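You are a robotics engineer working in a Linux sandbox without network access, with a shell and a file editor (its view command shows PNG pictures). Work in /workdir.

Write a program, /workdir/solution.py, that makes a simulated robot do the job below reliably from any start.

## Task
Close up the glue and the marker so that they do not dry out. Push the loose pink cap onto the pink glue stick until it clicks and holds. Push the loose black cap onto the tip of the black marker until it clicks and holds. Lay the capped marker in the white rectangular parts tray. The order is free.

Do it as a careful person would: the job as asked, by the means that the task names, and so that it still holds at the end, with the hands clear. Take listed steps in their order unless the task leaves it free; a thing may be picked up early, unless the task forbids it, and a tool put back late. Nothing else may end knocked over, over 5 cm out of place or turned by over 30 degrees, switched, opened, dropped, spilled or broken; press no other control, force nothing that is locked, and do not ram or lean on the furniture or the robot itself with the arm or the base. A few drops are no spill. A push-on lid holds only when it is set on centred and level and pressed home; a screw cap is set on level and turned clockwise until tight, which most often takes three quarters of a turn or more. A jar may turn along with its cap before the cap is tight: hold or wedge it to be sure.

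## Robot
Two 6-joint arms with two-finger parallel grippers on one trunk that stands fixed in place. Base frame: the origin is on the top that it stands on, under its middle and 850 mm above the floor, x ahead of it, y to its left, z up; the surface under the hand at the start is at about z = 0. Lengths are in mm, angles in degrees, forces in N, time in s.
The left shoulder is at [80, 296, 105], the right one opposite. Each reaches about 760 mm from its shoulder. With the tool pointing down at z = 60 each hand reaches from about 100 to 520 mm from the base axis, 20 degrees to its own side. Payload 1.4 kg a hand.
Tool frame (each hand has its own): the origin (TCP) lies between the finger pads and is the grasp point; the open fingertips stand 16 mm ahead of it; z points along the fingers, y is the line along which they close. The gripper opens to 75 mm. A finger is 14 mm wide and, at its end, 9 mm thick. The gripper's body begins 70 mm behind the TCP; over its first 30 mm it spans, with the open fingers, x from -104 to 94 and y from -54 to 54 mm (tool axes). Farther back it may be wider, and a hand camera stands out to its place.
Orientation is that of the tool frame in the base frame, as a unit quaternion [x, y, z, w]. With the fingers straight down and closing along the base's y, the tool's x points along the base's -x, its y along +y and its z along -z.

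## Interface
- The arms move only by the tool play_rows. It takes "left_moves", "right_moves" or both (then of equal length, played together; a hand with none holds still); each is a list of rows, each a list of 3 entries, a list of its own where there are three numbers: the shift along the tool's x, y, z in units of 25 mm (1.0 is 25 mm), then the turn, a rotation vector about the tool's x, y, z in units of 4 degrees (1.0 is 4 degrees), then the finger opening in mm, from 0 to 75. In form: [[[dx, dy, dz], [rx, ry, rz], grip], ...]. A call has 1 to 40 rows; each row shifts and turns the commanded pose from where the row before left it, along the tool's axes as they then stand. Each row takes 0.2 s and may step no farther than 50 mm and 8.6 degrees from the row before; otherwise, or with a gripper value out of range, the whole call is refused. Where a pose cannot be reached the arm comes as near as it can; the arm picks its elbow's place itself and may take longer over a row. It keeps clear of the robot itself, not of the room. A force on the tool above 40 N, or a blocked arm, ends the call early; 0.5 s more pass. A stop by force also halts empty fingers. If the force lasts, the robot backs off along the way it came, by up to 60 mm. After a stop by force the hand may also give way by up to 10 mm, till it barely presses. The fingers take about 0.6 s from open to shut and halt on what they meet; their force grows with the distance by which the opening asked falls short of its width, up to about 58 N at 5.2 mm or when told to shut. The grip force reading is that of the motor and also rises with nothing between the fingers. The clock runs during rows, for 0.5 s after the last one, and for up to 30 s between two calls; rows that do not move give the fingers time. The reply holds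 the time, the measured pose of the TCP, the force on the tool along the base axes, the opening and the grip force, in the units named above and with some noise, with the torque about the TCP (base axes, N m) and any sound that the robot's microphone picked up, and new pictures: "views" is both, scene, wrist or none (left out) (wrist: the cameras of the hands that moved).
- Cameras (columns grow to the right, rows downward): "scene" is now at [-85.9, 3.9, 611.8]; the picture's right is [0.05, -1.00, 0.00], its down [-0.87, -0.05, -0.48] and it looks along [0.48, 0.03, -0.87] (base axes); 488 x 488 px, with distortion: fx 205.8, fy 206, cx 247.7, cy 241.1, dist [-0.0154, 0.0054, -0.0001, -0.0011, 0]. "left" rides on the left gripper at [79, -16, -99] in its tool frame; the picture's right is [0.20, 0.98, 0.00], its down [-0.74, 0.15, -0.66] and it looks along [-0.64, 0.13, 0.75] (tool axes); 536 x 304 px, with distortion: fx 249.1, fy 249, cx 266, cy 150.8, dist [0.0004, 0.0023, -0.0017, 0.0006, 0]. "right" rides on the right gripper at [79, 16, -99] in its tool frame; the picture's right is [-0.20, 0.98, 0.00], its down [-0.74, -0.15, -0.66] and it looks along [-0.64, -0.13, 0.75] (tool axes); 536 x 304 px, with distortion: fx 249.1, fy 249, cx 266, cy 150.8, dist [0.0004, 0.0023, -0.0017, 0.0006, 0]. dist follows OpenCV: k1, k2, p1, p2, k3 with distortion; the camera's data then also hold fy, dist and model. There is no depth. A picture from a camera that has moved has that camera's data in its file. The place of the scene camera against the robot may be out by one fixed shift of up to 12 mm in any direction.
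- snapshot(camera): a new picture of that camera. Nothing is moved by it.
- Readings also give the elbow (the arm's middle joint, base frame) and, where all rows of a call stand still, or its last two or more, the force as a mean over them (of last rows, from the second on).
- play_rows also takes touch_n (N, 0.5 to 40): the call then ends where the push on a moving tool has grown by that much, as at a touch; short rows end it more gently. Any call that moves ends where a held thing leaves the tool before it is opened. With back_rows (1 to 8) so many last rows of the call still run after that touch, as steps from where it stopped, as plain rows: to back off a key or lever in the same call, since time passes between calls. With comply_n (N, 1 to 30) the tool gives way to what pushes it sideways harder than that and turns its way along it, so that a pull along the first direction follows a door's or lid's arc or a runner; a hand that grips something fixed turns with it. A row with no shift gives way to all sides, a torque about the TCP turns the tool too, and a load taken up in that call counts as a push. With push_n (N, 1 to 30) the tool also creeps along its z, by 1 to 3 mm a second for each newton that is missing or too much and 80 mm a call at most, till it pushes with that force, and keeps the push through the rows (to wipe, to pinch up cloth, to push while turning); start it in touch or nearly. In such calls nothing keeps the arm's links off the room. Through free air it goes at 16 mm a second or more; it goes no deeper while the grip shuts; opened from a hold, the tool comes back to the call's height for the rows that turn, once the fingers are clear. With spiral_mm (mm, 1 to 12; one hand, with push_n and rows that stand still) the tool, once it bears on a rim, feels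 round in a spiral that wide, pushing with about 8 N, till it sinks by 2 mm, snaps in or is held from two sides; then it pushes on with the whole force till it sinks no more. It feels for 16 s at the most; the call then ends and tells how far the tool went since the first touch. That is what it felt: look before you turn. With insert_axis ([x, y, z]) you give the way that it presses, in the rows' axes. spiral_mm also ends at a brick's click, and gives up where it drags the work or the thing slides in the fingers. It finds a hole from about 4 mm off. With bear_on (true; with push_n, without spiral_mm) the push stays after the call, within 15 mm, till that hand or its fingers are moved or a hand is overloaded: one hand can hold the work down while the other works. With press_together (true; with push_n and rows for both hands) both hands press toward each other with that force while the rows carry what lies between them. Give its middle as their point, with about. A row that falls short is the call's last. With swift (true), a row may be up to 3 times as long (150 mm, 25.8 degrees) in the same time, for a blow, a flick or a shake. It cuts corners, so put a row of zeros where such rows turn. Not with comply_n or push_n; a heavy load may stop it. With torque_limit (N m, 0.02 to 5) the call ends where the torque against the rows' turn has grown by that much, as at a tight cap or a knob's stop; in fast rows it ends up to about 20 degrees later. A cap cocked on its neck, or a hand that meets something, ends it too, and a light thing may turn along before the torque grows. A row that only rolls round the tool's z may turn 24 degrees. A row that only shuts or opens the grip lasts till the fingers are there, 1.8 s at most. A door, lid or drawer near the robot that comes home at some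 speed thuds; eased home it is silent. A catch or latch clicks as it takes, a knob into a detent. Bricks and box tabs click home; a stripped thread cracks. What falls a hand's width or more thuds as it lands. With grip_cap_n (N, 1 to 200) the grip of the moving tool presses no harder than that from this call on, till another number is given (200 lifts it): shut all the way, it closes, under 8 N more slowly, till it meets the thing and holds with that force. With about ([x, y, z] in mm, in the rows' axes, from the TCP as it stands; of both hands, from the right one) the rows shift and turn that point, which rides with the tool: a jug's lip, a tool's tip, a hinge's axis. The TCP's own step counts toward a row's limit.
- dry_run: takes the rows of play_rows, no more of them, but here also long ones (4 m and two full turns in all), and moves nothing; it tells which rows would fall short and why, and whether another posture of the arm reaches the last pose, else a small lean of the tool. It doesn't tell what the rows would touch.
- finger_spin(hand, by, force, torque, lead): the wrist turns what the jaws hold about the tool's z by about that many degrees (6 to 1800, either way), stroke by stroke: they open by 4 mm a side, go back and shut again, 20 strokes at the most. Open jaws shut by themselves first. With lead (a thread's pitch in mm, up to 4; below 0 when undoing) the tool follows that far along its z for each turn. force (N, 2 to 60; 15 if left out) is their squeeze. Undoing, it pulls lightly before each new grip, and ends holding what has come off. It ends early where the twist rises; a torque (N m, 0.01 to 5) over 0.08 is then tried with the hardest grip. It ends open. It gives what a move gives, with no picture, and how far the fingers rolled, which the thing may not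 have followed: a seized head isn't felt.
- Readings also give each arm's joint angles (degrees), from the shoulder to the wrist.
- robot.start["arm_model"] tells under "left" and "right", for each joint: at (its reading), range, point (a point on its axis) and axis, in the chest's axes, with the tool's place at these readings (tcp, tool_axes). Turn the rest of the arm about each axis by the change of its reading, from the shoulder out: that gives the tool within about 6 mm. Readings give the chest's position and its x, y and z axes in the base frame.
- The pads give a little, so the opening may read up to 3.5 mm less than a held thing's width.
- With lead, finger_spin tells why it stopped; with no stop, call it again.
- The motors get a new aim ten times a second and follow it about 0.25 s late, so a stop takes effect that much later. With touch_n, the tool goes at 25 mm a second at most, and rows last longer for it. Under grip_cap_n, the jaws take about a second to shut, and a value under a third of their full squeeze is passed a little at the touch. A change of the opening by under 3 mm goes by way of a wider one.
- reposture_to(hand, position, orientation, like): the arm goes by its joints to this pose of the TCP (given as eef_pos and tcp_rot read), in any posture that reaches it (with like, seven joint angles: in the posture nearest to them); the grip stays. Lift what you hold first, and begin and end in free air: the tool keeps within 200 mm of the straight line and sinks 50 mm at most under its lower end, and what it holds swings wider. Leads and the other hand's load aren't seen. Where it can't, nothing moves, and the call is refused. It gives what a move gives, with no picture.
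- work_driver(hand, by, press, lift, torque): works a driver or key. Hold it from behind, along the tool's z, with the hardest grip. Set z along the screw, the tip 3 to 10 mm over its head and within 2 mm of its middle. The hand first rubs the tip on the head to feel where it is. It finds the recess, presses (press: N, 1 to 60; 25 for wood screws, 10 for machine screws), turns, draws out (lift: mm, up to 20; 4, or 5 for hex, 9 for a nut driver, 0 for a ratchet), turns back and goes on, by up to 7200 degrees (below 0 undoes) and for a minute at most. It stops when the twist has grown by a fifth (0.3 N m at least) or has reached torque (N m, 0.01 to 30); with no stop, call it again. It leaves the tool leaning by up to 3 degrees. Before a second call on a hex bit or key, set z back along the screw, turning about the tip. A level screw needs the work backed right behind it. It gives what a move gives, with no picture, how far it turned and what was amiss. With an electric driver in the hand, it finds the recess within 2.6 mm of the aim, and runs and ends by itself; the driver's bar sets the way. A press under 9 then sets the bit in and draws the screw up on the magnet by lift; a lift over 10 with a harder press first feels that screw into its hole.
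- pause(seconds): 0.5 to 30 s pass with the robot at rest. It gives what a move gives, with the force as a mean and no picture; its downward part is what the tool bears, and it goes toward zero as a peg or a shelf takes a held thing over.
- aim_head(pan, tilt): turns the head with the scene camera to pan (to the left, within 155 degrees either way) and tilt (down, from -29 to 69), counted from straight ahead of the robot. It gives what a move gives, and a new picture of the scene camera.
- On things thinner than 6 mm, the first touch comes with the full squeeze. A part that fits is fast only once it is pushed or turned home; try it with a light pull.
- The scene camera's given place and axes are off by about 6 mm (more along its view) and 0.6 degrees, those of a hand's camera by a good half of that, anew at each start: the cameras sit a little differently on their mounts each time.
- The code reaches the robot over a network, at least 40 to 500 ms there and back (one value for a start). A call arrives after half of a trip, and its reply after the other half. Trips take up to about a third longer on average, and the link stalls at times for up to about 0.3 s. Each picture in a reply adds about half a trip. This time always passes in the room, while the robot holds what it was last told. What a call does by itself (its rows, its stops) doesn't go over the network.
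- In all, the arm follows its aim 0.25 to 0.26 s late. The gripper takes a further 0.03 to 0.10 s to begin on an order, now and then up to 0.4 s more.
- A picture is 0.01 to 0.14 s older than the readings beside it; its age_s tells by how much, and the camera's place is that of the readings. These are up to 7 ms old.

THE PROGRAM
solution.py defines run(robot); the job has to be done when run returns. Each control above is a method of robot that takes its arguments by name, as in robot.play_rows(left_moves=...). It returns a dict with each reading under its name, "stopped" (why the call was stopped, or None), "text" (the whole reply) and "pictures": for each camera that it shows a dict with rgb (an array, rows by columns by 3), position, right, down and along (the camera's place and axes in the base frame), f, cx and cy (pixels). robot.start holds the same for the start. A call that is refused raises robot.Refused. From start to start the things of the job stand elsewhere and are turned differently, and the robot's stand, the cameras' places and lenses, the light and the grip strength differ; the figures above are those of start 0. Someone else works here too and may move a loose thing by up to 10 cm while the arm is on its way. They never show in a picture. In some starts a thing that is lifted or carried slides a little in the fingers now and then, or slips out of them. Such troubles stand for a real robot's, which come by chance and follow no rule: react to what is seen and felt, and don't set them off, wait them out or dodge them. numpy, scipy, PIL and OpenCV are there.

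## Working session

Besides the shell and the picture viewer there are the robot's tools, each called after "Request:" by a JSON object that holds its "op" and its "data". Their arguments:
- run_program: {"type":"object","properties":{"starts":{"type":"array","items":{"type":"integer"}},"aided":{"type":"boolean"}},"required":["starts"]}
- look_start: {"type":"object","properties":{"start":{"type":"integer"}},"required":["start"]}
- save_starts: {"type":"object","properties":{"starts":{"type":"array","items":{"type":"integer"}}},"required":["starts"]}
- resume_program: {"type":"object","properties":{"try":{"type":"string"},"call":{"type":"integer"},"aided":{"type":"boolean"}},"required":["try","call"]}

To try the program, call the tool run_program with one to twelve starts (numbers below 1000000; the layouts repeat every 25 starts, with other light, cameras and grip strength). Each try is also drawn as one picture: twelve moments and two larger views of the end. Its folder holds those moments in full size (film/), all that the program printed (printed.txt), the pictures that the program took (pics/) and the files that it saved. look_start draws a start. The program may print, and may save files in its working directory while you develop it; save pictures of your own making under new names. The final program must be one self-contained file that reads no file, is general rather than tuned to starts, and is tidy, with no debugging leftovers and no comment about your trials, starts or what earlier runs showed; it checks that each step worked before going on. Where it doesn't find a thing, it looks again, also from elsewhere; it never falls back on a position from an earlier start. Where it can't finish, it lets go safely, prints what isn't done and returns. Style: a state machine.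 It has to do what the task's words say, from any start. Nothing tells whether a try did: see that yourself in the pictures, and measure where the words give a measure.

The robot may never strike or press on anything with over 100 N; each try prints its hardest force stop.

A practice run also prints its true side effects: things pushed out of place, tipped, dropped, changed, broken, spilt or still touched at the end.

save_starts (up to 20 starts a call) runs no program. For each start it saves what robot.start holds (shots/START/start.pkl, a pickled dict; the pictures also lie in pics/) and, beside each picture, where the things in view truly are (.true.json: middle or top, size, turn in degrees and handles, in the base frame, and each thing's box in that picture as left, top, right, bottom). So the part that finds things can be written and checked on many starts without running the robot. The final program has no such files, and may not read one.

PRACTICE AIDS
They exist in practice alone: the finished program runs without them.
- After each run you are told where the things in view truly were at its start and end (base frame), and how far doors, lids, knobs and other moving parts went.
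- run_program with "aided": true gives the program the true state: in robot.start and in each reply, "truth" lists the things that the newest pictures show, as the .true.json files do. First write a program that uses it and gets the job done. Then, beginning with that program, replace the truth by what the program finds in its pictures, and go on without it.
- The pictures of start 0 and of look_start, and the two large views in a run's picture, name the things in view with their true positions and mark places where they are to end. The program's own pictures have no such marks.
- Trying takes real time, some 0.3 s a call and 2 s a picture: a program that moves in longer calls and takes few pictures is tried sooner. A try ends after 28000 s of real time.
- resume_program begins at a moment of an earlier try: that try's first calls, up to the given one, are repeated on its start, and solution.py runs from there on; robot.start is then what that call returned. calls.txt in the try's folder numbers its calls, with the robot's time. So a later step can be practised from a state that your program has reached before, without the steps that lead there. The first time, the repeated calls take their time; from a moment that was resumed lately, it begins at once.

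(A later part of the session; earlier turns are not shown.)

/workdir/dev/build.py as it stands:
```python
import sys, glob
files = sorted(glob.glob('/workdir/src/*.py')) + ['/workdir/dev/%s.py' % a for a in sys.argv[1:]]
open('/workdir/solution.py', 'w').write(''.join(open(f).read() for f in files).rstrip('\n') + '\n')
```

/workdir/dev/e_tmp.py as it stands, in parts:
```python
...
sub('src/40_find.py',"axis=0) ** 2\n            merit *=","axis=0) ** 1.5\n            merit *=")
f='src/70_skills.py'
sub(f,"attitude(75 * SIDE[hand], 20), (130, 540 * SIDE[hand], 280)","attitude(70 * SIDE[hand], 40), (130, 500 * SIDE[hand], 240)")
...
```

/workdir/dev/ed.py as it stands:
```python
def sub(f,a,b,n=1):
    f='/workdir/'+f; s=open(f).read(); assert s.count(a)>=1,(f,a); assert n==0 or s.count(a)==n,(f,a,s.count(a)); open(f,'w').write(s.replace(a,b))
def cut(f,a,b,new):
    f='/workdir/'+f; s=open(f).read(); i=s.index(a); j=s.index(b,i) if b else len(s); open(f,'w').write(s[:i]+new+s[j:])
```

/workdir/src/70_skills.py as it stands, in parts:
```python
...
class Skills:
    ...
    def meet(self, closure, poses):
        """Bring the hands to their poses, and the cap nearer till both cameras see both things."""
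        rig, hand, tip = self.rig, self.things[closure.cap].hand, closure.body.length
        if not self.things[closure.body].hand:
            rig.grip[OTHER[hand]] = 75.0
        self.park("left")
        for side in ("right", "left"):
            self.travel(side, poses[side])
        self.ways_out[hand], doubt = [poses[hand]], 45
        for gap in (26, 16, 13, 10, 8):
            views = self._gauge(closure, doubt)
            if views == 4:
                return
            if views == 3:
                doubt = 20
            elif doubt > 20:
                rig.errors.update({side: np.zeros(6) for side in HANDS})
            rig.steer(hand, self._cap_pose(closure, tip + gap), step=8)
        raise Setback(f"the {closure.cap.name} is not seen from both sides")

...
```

```bash
cd /workdir; cat src/35_fit.py src/55_rig.py
```

```text
# ---------------------------------------------------------------- fitting things to pictures

ARM_DOUBT = np.array([10.0, 10.0, 7.0, 2.5, 2.5, 2.5])
ON_TABLE = np.array([5.0, 5.0, 0.3, 0.3, 0.3, 10.0])
IN_HAND = np.array([3.0, 0.6, 3.0, 1.0, 6.0, 1.0])


def erred(tool, error):
    """The true pose of a tool that is off its reading by a shift and a turn."""
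    return frame(turn(error[3:]) @ tool[:3, :3], tool[:3, 3] + error[:3])


class Thing:
    """A shape with its pose: in the tool frame of the hand that holds it, or in the base frame."""

    def __init__(self, shape, pose, hand=None):
        self.shape, self.pose, self.hand = shape, pose, hand

    @property
    def axis(self):
        return self.pose[..., :3, 2]

    @property
    def upright(self):
        return np.all(np.abs(self.axis[..., 2]) > 0.7)

    def point(self, height):
        return self.pose[..., :3, 3] + height * self.axis

    @property
    def middle(self):
        return self.point(self.shape.length / 2)

    def matches(self, other):
        return (self.shape is other.shape and self.upright == other.upright
                and norm(self.middle - other.middle) < 25)

    def surface(self):
        return carry(self.pose, self.shape.surface())

    def distance(self, points):
        return self.shape.distance(carry(inverse(self.pose), points))

    def flipped(self):
        return Thing(self.shape, axis_frame(-self.axis, self.point(self.shape.length)), self.hand)

    def corrected(self, x):
        pivot = np.zeros(3) if self.hand else self.middle
        return Thing(self.shape, shifted(swung(self.pose, turn(x[3:]), pivot), x[:3]), self.hand)


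def lying(shape, middle, yaw, incline=0.0):
    axis = about(Z, yaw) @ about(-Y, incline) @ X
    return Thing(shape, axis_frame(axis, middle - shape.length / 2 * axis, Z))


class Fit:
    """Poses of things and of the hands that see them, fitted together to the edges in the views.

    doubt is how far (mm) the things may lie from where they are expected, and errors how far
    each hand was last found from its reading. Afterwards tools are the true tool poses, things
    the corrected things, placed the same in the base frame, and support[hand, i] the share of
    thing i's visible outline that this hand's view bears out.
    """

    def __init__(self, views, things, doubt, errors, others=()):
        self.views, self.given, self.others = views, things, others
        self.sigma = np.concatenate([ARM_DOUBT] * len(views)
                                    + [IN_HAND if t.hand else ON_TABLE for t in things])
        x = np.concatenate([errors[view.hand] for view in views] + [np.zeros(6)] * len(things))
        pairs = list(itertools.product(range(len(views)), range(len(things))))
        pairs.sort(key=lambda pair: (things[pair[1]].hand != views[pair[0]].hand,
                                     -things[pair[1]].shape.length))
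        self.found, start = {}, x
        for rough, (v, t) in itertools.product((doubt, 12, 5) if doubt > 12 else (doubt,), pairs):
            own = things[t].hand == views[v].hand
            self._gather(x, v, t, doubt=min(rough, 10) if own else rough)
            for tolerance in (rough + 3, 3):
                x = refine(self._misfit, x, self.sigma, 0.1 * self._weights(), tolerance, start)
        for near in (4, 2.5, 1.5, 1.5):
            for v, t in pairs:
                self._gather(x, v, t, near=near)
            x = refine(self._misfit, x, self.sigma, 3.0 * self._weights(), near / 3)
        self.errors = {view.hand: x[6 * v:6 * v + 6] for v, view in enumerate(views)}
        self.tools, self.things, self.placed = self._unpack(x)
        self.support, self.count, self.poor = {}, {}, set()
        for (v, t), (points, edges, normals, weights) in self.found.items():
            pixels = views[v].project(carry(self.placed[t].pose, points), self._eye(self.tools, v))
            good = (np.abs(((pixels - edges) * normals).sum(1)) < 1.1) & (weights > 0.2)
            self.support[views[v].hand, t] = good.sum() / max(len(good), 1)
            self.count[views[v].hand, t] = int(good.sum())
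            wanted = 0.85 if things[t].shape is TRAY and doubt > 10 else 0.66
            if len(good) > 20 and good.mean() < wanted:
                self.poor.add((views[v].hand, t))

    def sees(self, hand, i):
        return self.support[hand, i] > 0.52 and self.count[hand, i] >= 12

    def merit(self):
        return sum(self.count[pair] * support for pair, support in self.support.items())

    def hollowness(self, height):
        """How much lighter than its middle a cap's end is all round; None if it is not seen."""
        view, cap, eye = self.views[0], self.placed[0], self._eye(self.tools, 0)
        tone = view.even[..., 0] - (cap.shape is GLUE_CAP) * view.even[..., 1]

        def ring(radius, slide=0.0):
            return carry(cap.pose, radius * heading(np.arange(0, 360, 10.0)) + (height + slide) * Z)

        def contrast(slide):
            rim, core = (sample(tone, view.project(ring(radius, slide), eye))
                         for radius in (cap.shape.radius - 1.3, cap.shape.radius / 3))
            return np.percentile(rim, 15) / max(np.median(core), 0.01)

        edge = ring(cap.shape.radius + 1)
        hidden = self._hidden(self.tools, self.placed, 0, 0, edge)
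        if hidden.any() or not view.inside(view.project(edge, eye)).all():
            return None
        return max(map(contrast, np.arange(-4, 4.1, 0.5)))

    def _hidden(self, tools, placed, v, t, points):
        """Which points of thing t the fingers or other things hide in view v."""
        eye, hidden = self._eye(tools, v)[:3, 3], np.zeros(len(points), bool)
        for other in placed[:t] + placed[t + 1:] + list(self.others):
            back = inverse(other.pose)
            hidden |= other.shape.hides(carry(back, eye), carry(back, points), -0.3)
        for holder in self.views:
            back = inverse(tools[holder.hand])
            hidden |= fingers_hide(holder.opening, carry(back, eye), carry(back, points))
        return hidden

    def _unpack(self, x):
        blocks = x.reshape(-1, 6)
        tools = {view.hand: erred(view.tool, block) for view, block in zip(self.views, blocks)}
        things = [t.corrected(b) for t, b in zip(self.given, blocks[len(self.views):])]
        placed = [Thing(t.shape, tools[t.hand] @ t.pose) if t.hand else t for t in things]
        return tools, things, placed

    def _eye(self, tools, v):
        return tools[self.views[v].hand] @ self.views[v].mount

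    def _gather(self, x, v, t, near=0.0, doubt=0.0):
        """Pair the visible outline of thing t with places in view v, as a whole or edge by edge."""
        tools, _, placed = self._unpack(x)
        view, eye, pose = self.views[v], self._eye(tools, v), placed[t].pose
        local_eye = carry(inverse(pose), eye[:3, 3])
        points, tangents, outward, looks = placed[t].shape.outline(local_eye)
        world = carry(pose, points)
        pixels, normals = view.normals(world, tangents @ pose[:3, :3].T,
                                       outward @ pose[:3, :3].T, eye)
        hidden = placed[t].shape.hides(local_eye, points, -0.2)
        hidden |= self._hidden(tools, placed, v, t, world)
        share = doubt / np.median(norm(world - eye[:3, 3]))
        reach = int(min(3 + share * view.focus[0], 80))
        keep = ~hidden & view.inside(pixels, 6 - reach)
        points, pixels, normals, looks = points[keep], pixels[keep], normals[keep], looks[keep]
        if len(points) < 4:
            self.found[v, t] = (points, pixels, normals, np.zeros(len(points)))
        elif doubt:
            swing = 2 + doubt / (8 if placed[t].upright or placed[t].hand else 2)
            edges, score = match_outline(view, pixels, normals, looks, reach, swing,
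                                         min(0.7 * share, 0.2))
            seen = view.inside(edges)
            self.found[v, t] = (points, edges, normals, 1.0 * seen * (score > 3 + seen.sum() / 8))
        else:
            shift, contrast = find_edges(view, pixels, normals, looks, near)
            floor = np.where(np.isin(looks, (PLAIN, LIGHT)), 0.05, 0.12)
            self.found[v, t] = (points, pixels + normals * shift[:, None], normals,
                                np.clip(contrast, 0, None) ** 2 / (contrast ** 2 + floor ** 2))

    def _weights(self):
        return np.concatenate([found[3] for found in self.found.values()])

    def _misfit(self, x):
        tools, _, placed = self._unpack(x)
        return np.concatenate([
            ((self.views[v].project(carry(placed[t].pose, points), self._eye(tools, v)) - edges)
             * normals).sum(1) for (v, t), (points, edges, normals, _) in self.found.items()])


def find_load(view, load):
    """Where a thing is that has slid in the fingers of the hand whose view this is."""
    fits = [Fit([view], [load.corrected(np.r_[0, 0, 0, pivot * Y])], 10, {view.hand: np.zeros(6)})
            for pivot in range(-48, 49, 12)]
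    return max(fits, key=Fit.merit).things[0]


def find_posture(view, shape, place):
    """How a thing stands or lies that is near a place on the table."""
    postures = [Thing(shape, offset(place))]
    postures += [lying(shape, place + shape.radius * Z, yaw) for yaw in range(0, 180, 30)]
    return max((Fit([view], [posture], 40, {view.hand: np.zeros(6)}) for posture in postures),
               key=Fit.merit).things[0]


def best_fit(views, things, doubt, errors, others):
    """A Fit or, where that is poor, the best of several from other starts."""
    fit = Fit(views, things, doubt, errors, others)
    things = list(things)
    for view, (i, thing) in itertools.product(views, enumerate(things)):
        if thing.hand == view.hand and (view.hand, i) in fit.poor:
            things[i] = find_load(view, thing)
    starts = [(0 * X, max(doubt, 20))]
    if len(views) == 1:
        starts += [(0 * X, 2 * doubt)] * (doubt > 20)
        starts += [(10 * way, max(doubt, 20)) for way in (X, -X, Y, -Y)]
    for nudge, doubt in starts:
        if fit.poor:
            nudged = {hand: error + np.r_[nudge, 0, 0, 0] for hand, error in errors.items()}
            fit = max(fit, Fit(views, things, doubt, nudged, others), key=Fit.merit)
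    return fit


def fingers_hide(opening, eye, points, grow=1.0):
    """Which of the points the fingers hide from eye; all in the tool frame."""
    share = np.linspace(0, 1, 60) ** 1.5
    x, y, z = np.moveaxis(points[:, None] + share[:, None] * (eye - points)[:, None], -1, 0)
    out = np.abs(y) - opening / 2
    finger = ((z < 18 + grow) & (z > -65) & (x < 7 + grow) & (x > -8 - grow + 0.7 * (z - 18))
              & (out > 0.5 - grow) & (out < np.interp(z, (-50, -11, 18), (25, 7.6, 3)) + grow))
    body = (z <= -58) & (z > -170) & (x < 10) & (x > -100) & (np.abs(y) < 56)
    return (finger | body).any(1)


class Setback(Exception):
    """A step did not work out."""


def line(start, goal, step=40.0, sweep=7.0):
    """Poses in even steps along the straight way from start to goal."""
    count = max(norm(goal[:3, 3] - start[:3, 3]) / step,
                norm(turn_vector(goal[:3, :3] @ start[:3, :3].T)) / sweep)
    count = int(count) + 1
    return [between(start, goal, (i + 1) / count) for i in range(count)]


class Rig:
    """The robot's arms and cameras, with what was last asked of them and last read."""

    def __init__(self, robot):
        self.robot, self.reply = robot, robot.start
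        chest = np.array(robot.start["chest position"], float)
        self.chains = {hand: Chain(robot.start["arm_model"][hand], chest) for hand in HANDS}
        self.command = {hand: self.tool(hand) for hand in HANDS}
        self.grip = {hand: min(self.opening(hand), 75.0) for hand in HANDS}
        self.mounts = dict.fromkeys(HANDS)
        self.errors = {hand: np.zeros(6) for hand in HANDS}
        self.clicked = False

    def tool(self, hand):
        return frame(Rotation.from_quat(self.reply[hand + "_tcp_rot"]).as_matrix(),
                     self.reply[hand + "_eef_pos"])

    def true_tool(self, hand):
        return erred(self.tool(hand), self.errors[hand])

    def opening(self, hand):
        return float(self.reply[hand + "_opening"])

    def _listen(self, reply):
        for sound in re.findall("snap|click|pop", reply.get("heard", "")):
            self.clicked = sound != "pop"
        return reply

    def view(self, camera):
        picture = self._listen(self.robot.snapshot(camera=camera))["pictures"][camera]
        if camera not in HANDS:
            return View(picture)
        return View(picture, camera, self.tool(camera), self.mounts[camera], self.opening(camera))

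    def play(self, paths):
        """Lead each hand through its poses; a hand with fewer waits at its last."""
        count = max(len(path) for path in paths.values())
        for first in range(0, count, 40):
            self.reply = self.robot.play_rows(**{
                hand + "_moves": [self._row(hand, path[min(i, len(path) - 1)])
                                  for i in range(first, min(first + 40, count))]
                for hand, path in paths.items()})
            self._listen(self.reply)
            if self.reply["stopped"] or "out of reach" in self.reply["text"]:
                self.command.update({hand: self.tool(hand) for hand in paths})
                raise Setback(f"a move ended early ({self.reply['stopped'] or 'out of reach'})")

    def _row(self, hand, pose):
        step = inverse(self.command[hand]) @ pose
        self.command[hand] = pose
        return [(step[:3, 3] / 25).tolist(), (turn_vector(step[:3, :3]) / 4).tolist(),
                float(self.grip[hand])]

    def move(self, hand, *poses, step=35.0):
        legs = zip((self.command[hand], *poses), poses)
        self.play({hand: [pose for start, goal in legs for pose in line(start, goal, step)]})

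    def set_grip(self, hand, opening):
        self.grip[hand] = opening
        self.play({hand: [self.command[hand]]})

    def aimed(self, hand, goal):
        """The command that brings the true tool to goal."""
        return self.command[hand] @ inverse(self.true_tool(hand)) @ goal

    def steer(self, hand, goal, within=1.0, step=12.0):
        """Bring the true tool to goal, making up for what the soft joints fall short.

        Where something holds the tool back, it is left there without pushing.
        """
        plain = self.aimed(hand, goal)
        for _ in range(3):
            self.move(hand, self.aimed(hand, goal), step=step)
            miss = goal[:3, 3] - self.true_tool(hand)[:3, 3]
            if norm(miss) < within:
                return
        if norm(miss) > within + 1.2:
            self.move(hand, shifted(plain, -miss))

    def lower(self, hand, depth):
        """Sink the tool in short steps by depth, or till the table holds it back."""
        heights = [self.tool(hand)[2, 3]]
        for _ in range(depth // 2):
            self.move(hand, shifted(self.command[hand], -2 * Z))
            heights.append(self.tool(hand)[2, 3])
            if len(heights) > 2 and heights[-3] - heights[-1] < 1.3:
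                self.move(hand, shifted(self.command[hand], 2 * Z))
                return
```

```bash
cd /workdir; cat dev/dbg.py; cat src/60_space.py | sed -n 1,120p
```

```text
import pickle, time
np.set_printoptions(precision=2, suppress=True, linewidth=200)
def drawfit(F, v, s=2, size=(200, 170), gamma=0.8, label=''):
    view = F.views[v]; allp = []
    for (vv, t), (points, edges, normals, w) in F.found.items():
        if vv != v or not len(points): continue
        px = view.project(carry(F.placed[t].pose, points), F._eye(F.tools, v))
        good = (np.abs(((px-edges)*normals).sum(1)) < 1.1) & (w > .2)
        allp += list(zip(px, good))
    P = np.array([a[0] for a in allp]) if allp else np.array([[268, 152.]])
    c = ((P.min(0)+P.max(0))/2).clip(0, view.size)
    wh = np.array(size).astype(int)
    o = np.round(c-wh/2).astype(int)
    im = cv2.copyMakeBorder((255*(view.rgb[..., ::-1]/255)**gamma).astype(np.uint8), 300, 300, 300, 300, 0)[o[1]+300:o[1]+300+wh[1], o[0]+300:o[0]+300+wh[0]]
    im = cv2.resize(im, None, fx=s, fy=s, interpolation=cv2.INTER_CUBIC)
    for p, g in allp:
        cv2.circle(im, tuple(int(round(a)) for a in (p-o+.5)*s-.5), 1, (0, 255, 0) if g else (255, 0, 0), -1)
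    cv2.putText(im, label, (3, 14), 0, 0.5, (0, 255, 255), 1)
    return im
def truth(r, name):
    for th in r.get('truth', []):
        if th['name'] == name: return th
FITS = []
_fit_init = Fit.__init__
def _logged(self, views, things, doubt, errors, *a, **k):
    t0 = time.time()
    errors0 = {h: e.copy() for h, e in errors.items()}
    _fit_init(self, views, things, doubt, errors, *a, **k)
    n = len(FITS); FITS.append(0)
    print('  fit', n, [t.shape.name for t in things], doubt, ' '.join('%s%d:%.2f/%d' % (h[0], t, s, self.count[h, t]) for (h, t), s in self.support.items()),
          ' '.join('%s%s' % (h[0], e.round(1)) for h, e in self.errors.items()), '%.1fs' % (time.time()-t0))
    for v in range(len(views)):
        cv2.imwrite('fit%03d%s.png' % (n, views[v].hand[0]), drawfit(self, v, label='%d %s' % (n, views[v].hand)))
    pickle.dump(dict(views=[dict(rgb=v.rgb.astype(np.uint8), f=v.focus[0], fy=v.focus[1], cx=v.centre[0], cy=v.centre[1], dist=v.dist, position=v.pose[:3, 3], right=v.pose[:3, 0], down=v.pose[:3, 1], along=v.pose[:3, 2], hand=v.hand, tool=v.tool, mount=v.mount, opening=v.opening) for v in views],
                     things=[(t.shape.name, t.pose, t.hand) for t in things], doubt=doubt, errors=errors0, out=[(t.shape.name, t.pose, t.hand) for t in self.things], out_errors=self.errors,
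                     others=[(t.shape.name, t.pose, t.hand) for t in self.others]), open('fit%03d.pkl' % n, 'wb'))
Fit.__init__ = _logged
LOG = []; LIMIT = [1100]
_play = Rig.play
def _play_logged(self, paths, *a, **k):
    try: _play(self, paths, *a, **k)
    finally:
        r = {key: v for key, v in self.reply.items() if key != 'pictures'}
        LOG.append((r, {h: p.copy() for h, p in self.command.items()}, list(paths)))
        pickle.dump(LOG, open('log.pkl', 'wb'))
        extra = [l for l in r['text'].split('\n') if not l.startswith(('left', 'right', 'chest', 'head', 'time_s', 'stops so far', 'stopped in'))]
        if r['time_s'] > LIMIT[0]: raise SystemExit
        if extra or r['stopped']: print('  !', r['time_s'], r['stopped'], extra)
Rig.play = _play_logged
def _after(cls, name, note):
    f = getattr(cls, name)
    def g(self, *a, **k):
        out = f(self, *a, **k); note(self, out, *a, **k); return out
    setattr(cls, name, g)
def _before(cls, name, note):
    f = getattr(cls, name)
    def g(self, *a, **k):
        note(self, *a, **k); return f(self, *a, **k)
    setattr(cls, name, g)
for _s in State:
    if _s is not State.DONE: _before(Job, _s.name.lower(), lambda self, n=_s.name: print(n))
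CAM = ['']
_before(Skills, '_sight', lambda self, c: CAM.__setitem__(0, c))
_after(Skills, '_settle', lambda self, m, *a: print("  found", CAM[0], [(t.shape.name, round(float(m[s]), 2), t.middle.round().tolist(), t.axis.round(1).tolist()) for s, t in self.things.items() if s in m]))
_after(Planner, 'grasp', lambda self, p, t, h, usable=True: print('  plan' if usable else '  anyhow', round(float(p.margin), 2), t.shape.name, h[0], 's%d' % slant(t, p.pose)))
_after(Planner, 'setting', lambda self, p, h, *a: print('  plan', round(float(p.margin), 2), p.pose[:3, 3].round(), 'tilt', angle_between((p.pose @ self.load(h).pose)[:3, 2], Z).round(), 's%d' % slant(self.load(h), np.eye(4))))
_after(Planner, 'laying', lambda self, p, h: print('  plan', round(float(p.margin), 2), p.pose[:3, 3].round()))
_after(Planner, 'meeting', lambda self, p, c, **k: print('  reach' if k else '  plan', round(float(p.margin), 2), [q[:3, 3].round() for q in p.pose.values()], [round(float(slant(self.things[s], np.eye(4)))) for s in c[:2] if self.things[s].hand]))
def _m(self, c):
    m = self._mouth(c); return np.round([m[0], norm(m[1]), m[2]], 1)
_after(Skills, '_gauge', lambda self, n, c, *a: print('  mouth', _m(self, c)))
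_after(Skills, '_nudge', lambda self, n, c, *a: print('  creep', *_m(self, c)[:2]))
_after(Skills, '_ease', lambda self, n, g: print('  press', self.rig.clicked, [self.rig.reply[h + '_wrist_force'] for h in g]))
_after(Fit, 'hollowness', lambda self, v, h: print('  hollow', len(FITS) - 1, h, round(v or 0, 2)))
_after(Job, 'lay', lambda self, s: s is State.CHOOSE and print('  spare', round(float(self._spare_in_tray()), 1)))
_after(Job, 'run', lambda self, _: print('end', 'DONE' if len(self.closures) == 2 else 'FAILED', 't%d' % self.skills.rig.reply['time_s']))
_lower = Rig.lower
def _lower_logged(self, hand, depth):
    n, z = len(LOG), self.tool(hand)[2, 3]; _lower(self, hand, depth)
    for r, _, _ in LOG[n:]:
        print('  lower', round(z - r[hand + '_eef_pos'][2], 1), r[hand + '_wrist_force'][2]); z = r[hand + '_eef_pos'][2]
Rig.lower = _lower_logged
import builtins
_lines = []
def print(*a):
    _lines.append(' '.join(str(x) for x in a)); open('trace.txt', 'a').write(_lines[-1] + '\n')
_run = run
def run(robot):
    try: _run(robot)
    except SystemExit: print('end TIME')
    finally:
        builtins.print(' | '.join(l[:45] for l in _lines if not l.startswith((' ', 'mount')) and not l.isupper())[-400:])
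# ---------------------------------------------------------------- free space
# A margin of 1 is ample room; at 0 there is none.

AMPLE_ANGLE, AMPLE_GAP = 14.0, 25.0  # to a joint's limit, to an obstacle
VOXELS = np.stack(np.meshgrid(np.arange(100, 621, 8.0), np.arange(-520, 521, 8.0),
                              np.arange(4, 160, 10.0), indexing="ij"), -1)
# Points on the robot's pole and on the plates that its arms stand on.
STAND = np.array([(-5 - 0.21 * z, 0, z) + np.interp(z, (60, 140), (56, 26)) * heading(angle)
                  for z in range(0, 520, 12) for angle in range(0, 360, 20)]
                 + [(x, side * y, 8) for x in range(20, 91, 14) for y in range(200, 401, 14)
                    for side in SIDE.values()])
SPHERE = np.array([np.sqrt(1 - z * z) * heading(137.5 * i) + z * Z
                   for i, z in enumerate(np.linspace(-0.98, 0.98, 60))])


class Clutter:
    """Where other things may stand: as high as their outlines in the head's pictures allow.

    Red parts lie flat and the green pallet is low; what is blue or dark may be tall.
    """

    def __init__(self):
        self.marked = np.zeros(VOXELS.shape[:3], bool)

    def update(self, sight, things):
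        red, green, blue = np.moveaxis(sight.view.even, -1, 0)
        dark = sight.view.even.max(2) < 0.3
        tall = np.select([red > 1.6 * green + 0.1, green > 1.4 * blue + 0.1,
                          dark | (blue > 1.4 * red + 0.1)], [8.0, 58.0, 160.0]).astype(np.float32)
        tall = cv2.morphologyEx(tall * (1 - sight.hidden), cv2.MORPH_CLOSE, np.ones((21, 21)))
        pixels = sight.view.project(VOXELS)
        seen = sight.shows(pixels)
        self.marked[seen] = (sample(tall, pixels) > VOXELS[..., 2])[seen]
        for thing in things:
            self.marked[thing.distance(VOXELS[:, :, 0]) < 28] = False

    def points(self):
        return VOXELS[np.logical_and.accumulate(self.marked, axis=2)]


def nearest(tree, points, limit=50):
    """For each set of points, the least distance to those of a tree, up to a limit."""
    return tree.query(points, distance_upper_bound=limit)[0].min(-1).clip(None, limit)


def narrowed(margin, judge):
    """The margins, lowered by a costlier judge of those that still leave room."""
    live = np.flatnonzero(margin > 0)
    if len(live):
        margin[live] = np.minimum(margin[live], judge(live))
    return margin


class Space:
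    """The room that one arm has. points ride on its tool; those marked low may near the table.

    failures are the tool poses at which a step went wrong before.
    """

    def __init__(self, chain, points, low, obstacles, failures=()):
        self.chain, self.points, self.low, self.tree = chain, points, low, cKDTree(obstacles)
        self.failures = failures

    def clearance(self, angles):
        """The least gap between the arm and anything else, for each set of joint angles."""
        points = carry(self.chain.pose(angles), self.points)
        to_base = np.maximum(norm((points - self.chain.base)[..., :2]) - 55, points[..., 2] - 160)
        return np.min([nearest(self.tree, points), points[:, ~self.low, 2].min(1), to_base.min(1),
                       nearest(self.tree, self.chain.spine(angles)[:, 5:], 100) - LINK,
                       self.chain.outreach(angles)], axis=0)

    def reach(self, *stages):
        """The margin to the joints' limits over some stages, each a stack of poses."""
        return np.min([self.chain.solve(poses)[1] for poses in stages], axis=0) / AMPLE_ANGLE

    def narrow(self, margin, *stages):
        """The margins, lowered by the reach, the clearance and the failures at these stages."""
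        margin = np.minimum(margin, self.reach(*stages))
        for poses in stages:
            narrowed(margin, lambda i: self.clearance(self.chain.solve(poses[i])[0]) / AMPLE_GAP)
        for failure in self.failures:
            apart = carry(np.array(stages), 150 * np.eye(3)) - carry(failure, 150 * np.eye(3))
            margin -= 0.4 * np.exp(-(apart ** 2).sum((2, 3)).min(0) / 100 ** 2)
        return margin


class Pair:
    """The room that the two arms leave each other, and each other's cameras."""

    def __init__(self, rig, openings):
        self.chains, self.eyes = rig.chains, {hand: rig.mounts[hand][:3, 3] for hand in HANDS}
        self.trees = {hand: cKDTree(hand_points(hand, openings[hand])) for hand in HANDS}

    def _gap(self, hand, poses, points, limit=50):
        return nearest(self.trees[hand], carry(inverse(poses[hand]), points), limit)

    def clearance(self, poses):
        spines = {hand: chain.spine(chain.solve(poses[hand])[0])
                  for hand, chain in self.chains.items()}
        gaps = [self._gap("right", poses, carry(poses["left"], self.trees["left"].data)),
                norm(spines["left"][:, None] - spines["right"][:, :, None]).min((1, 2)) - 2 * LINK]
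        gaps += [self._gap(hand, poses, spines[OTHER[hand]], 100) - LINK for hand in HANDS]
        return np.min(gaps, axis=0)

    def sight(self, poses, target, axis):
        """The margin by which both cameras see a point on an axis, from above and two sides."""
        rays = {hand: carry(poses[hand], self.eyes[hand]) - target for hand in HANDS}
        sides = [unit(across(ray, axis)) for ray in rays.values()]
        margins = [norm(np.cross(*sides)) / 0.4 - 1]
        for hand, ray in rays.items():
            way = target[..., None, :] + np.linspace(0.15, 1, 16)[:, None] * ray[:, None]
            margins += [unit(ray)[:, 2] / 0.33, self._gap(OTHER[hand], poses, way) / 8 - 0.5]
        return np.min(margins, axis=0)
```

```bash
cd /workdir/dev; cat > /tmp/e.py <<'E'
from ed import *
sub('src/70_skills.py', "for gap in (26, 16, 13, 10, 8):", "for gap in (26, 16, 12, 8, 8, 8, 8):")
E
PYTHONPATH=. python /tmp/e.py; python build.py dbg; grep -n "for gap in" ../solution.py; python -c "import ast;ast.parse(open('/workdir/solution.py').read())"
```

```text
1752:        for gap in (26, 16, 12, 8, 8, 8, 8):
```

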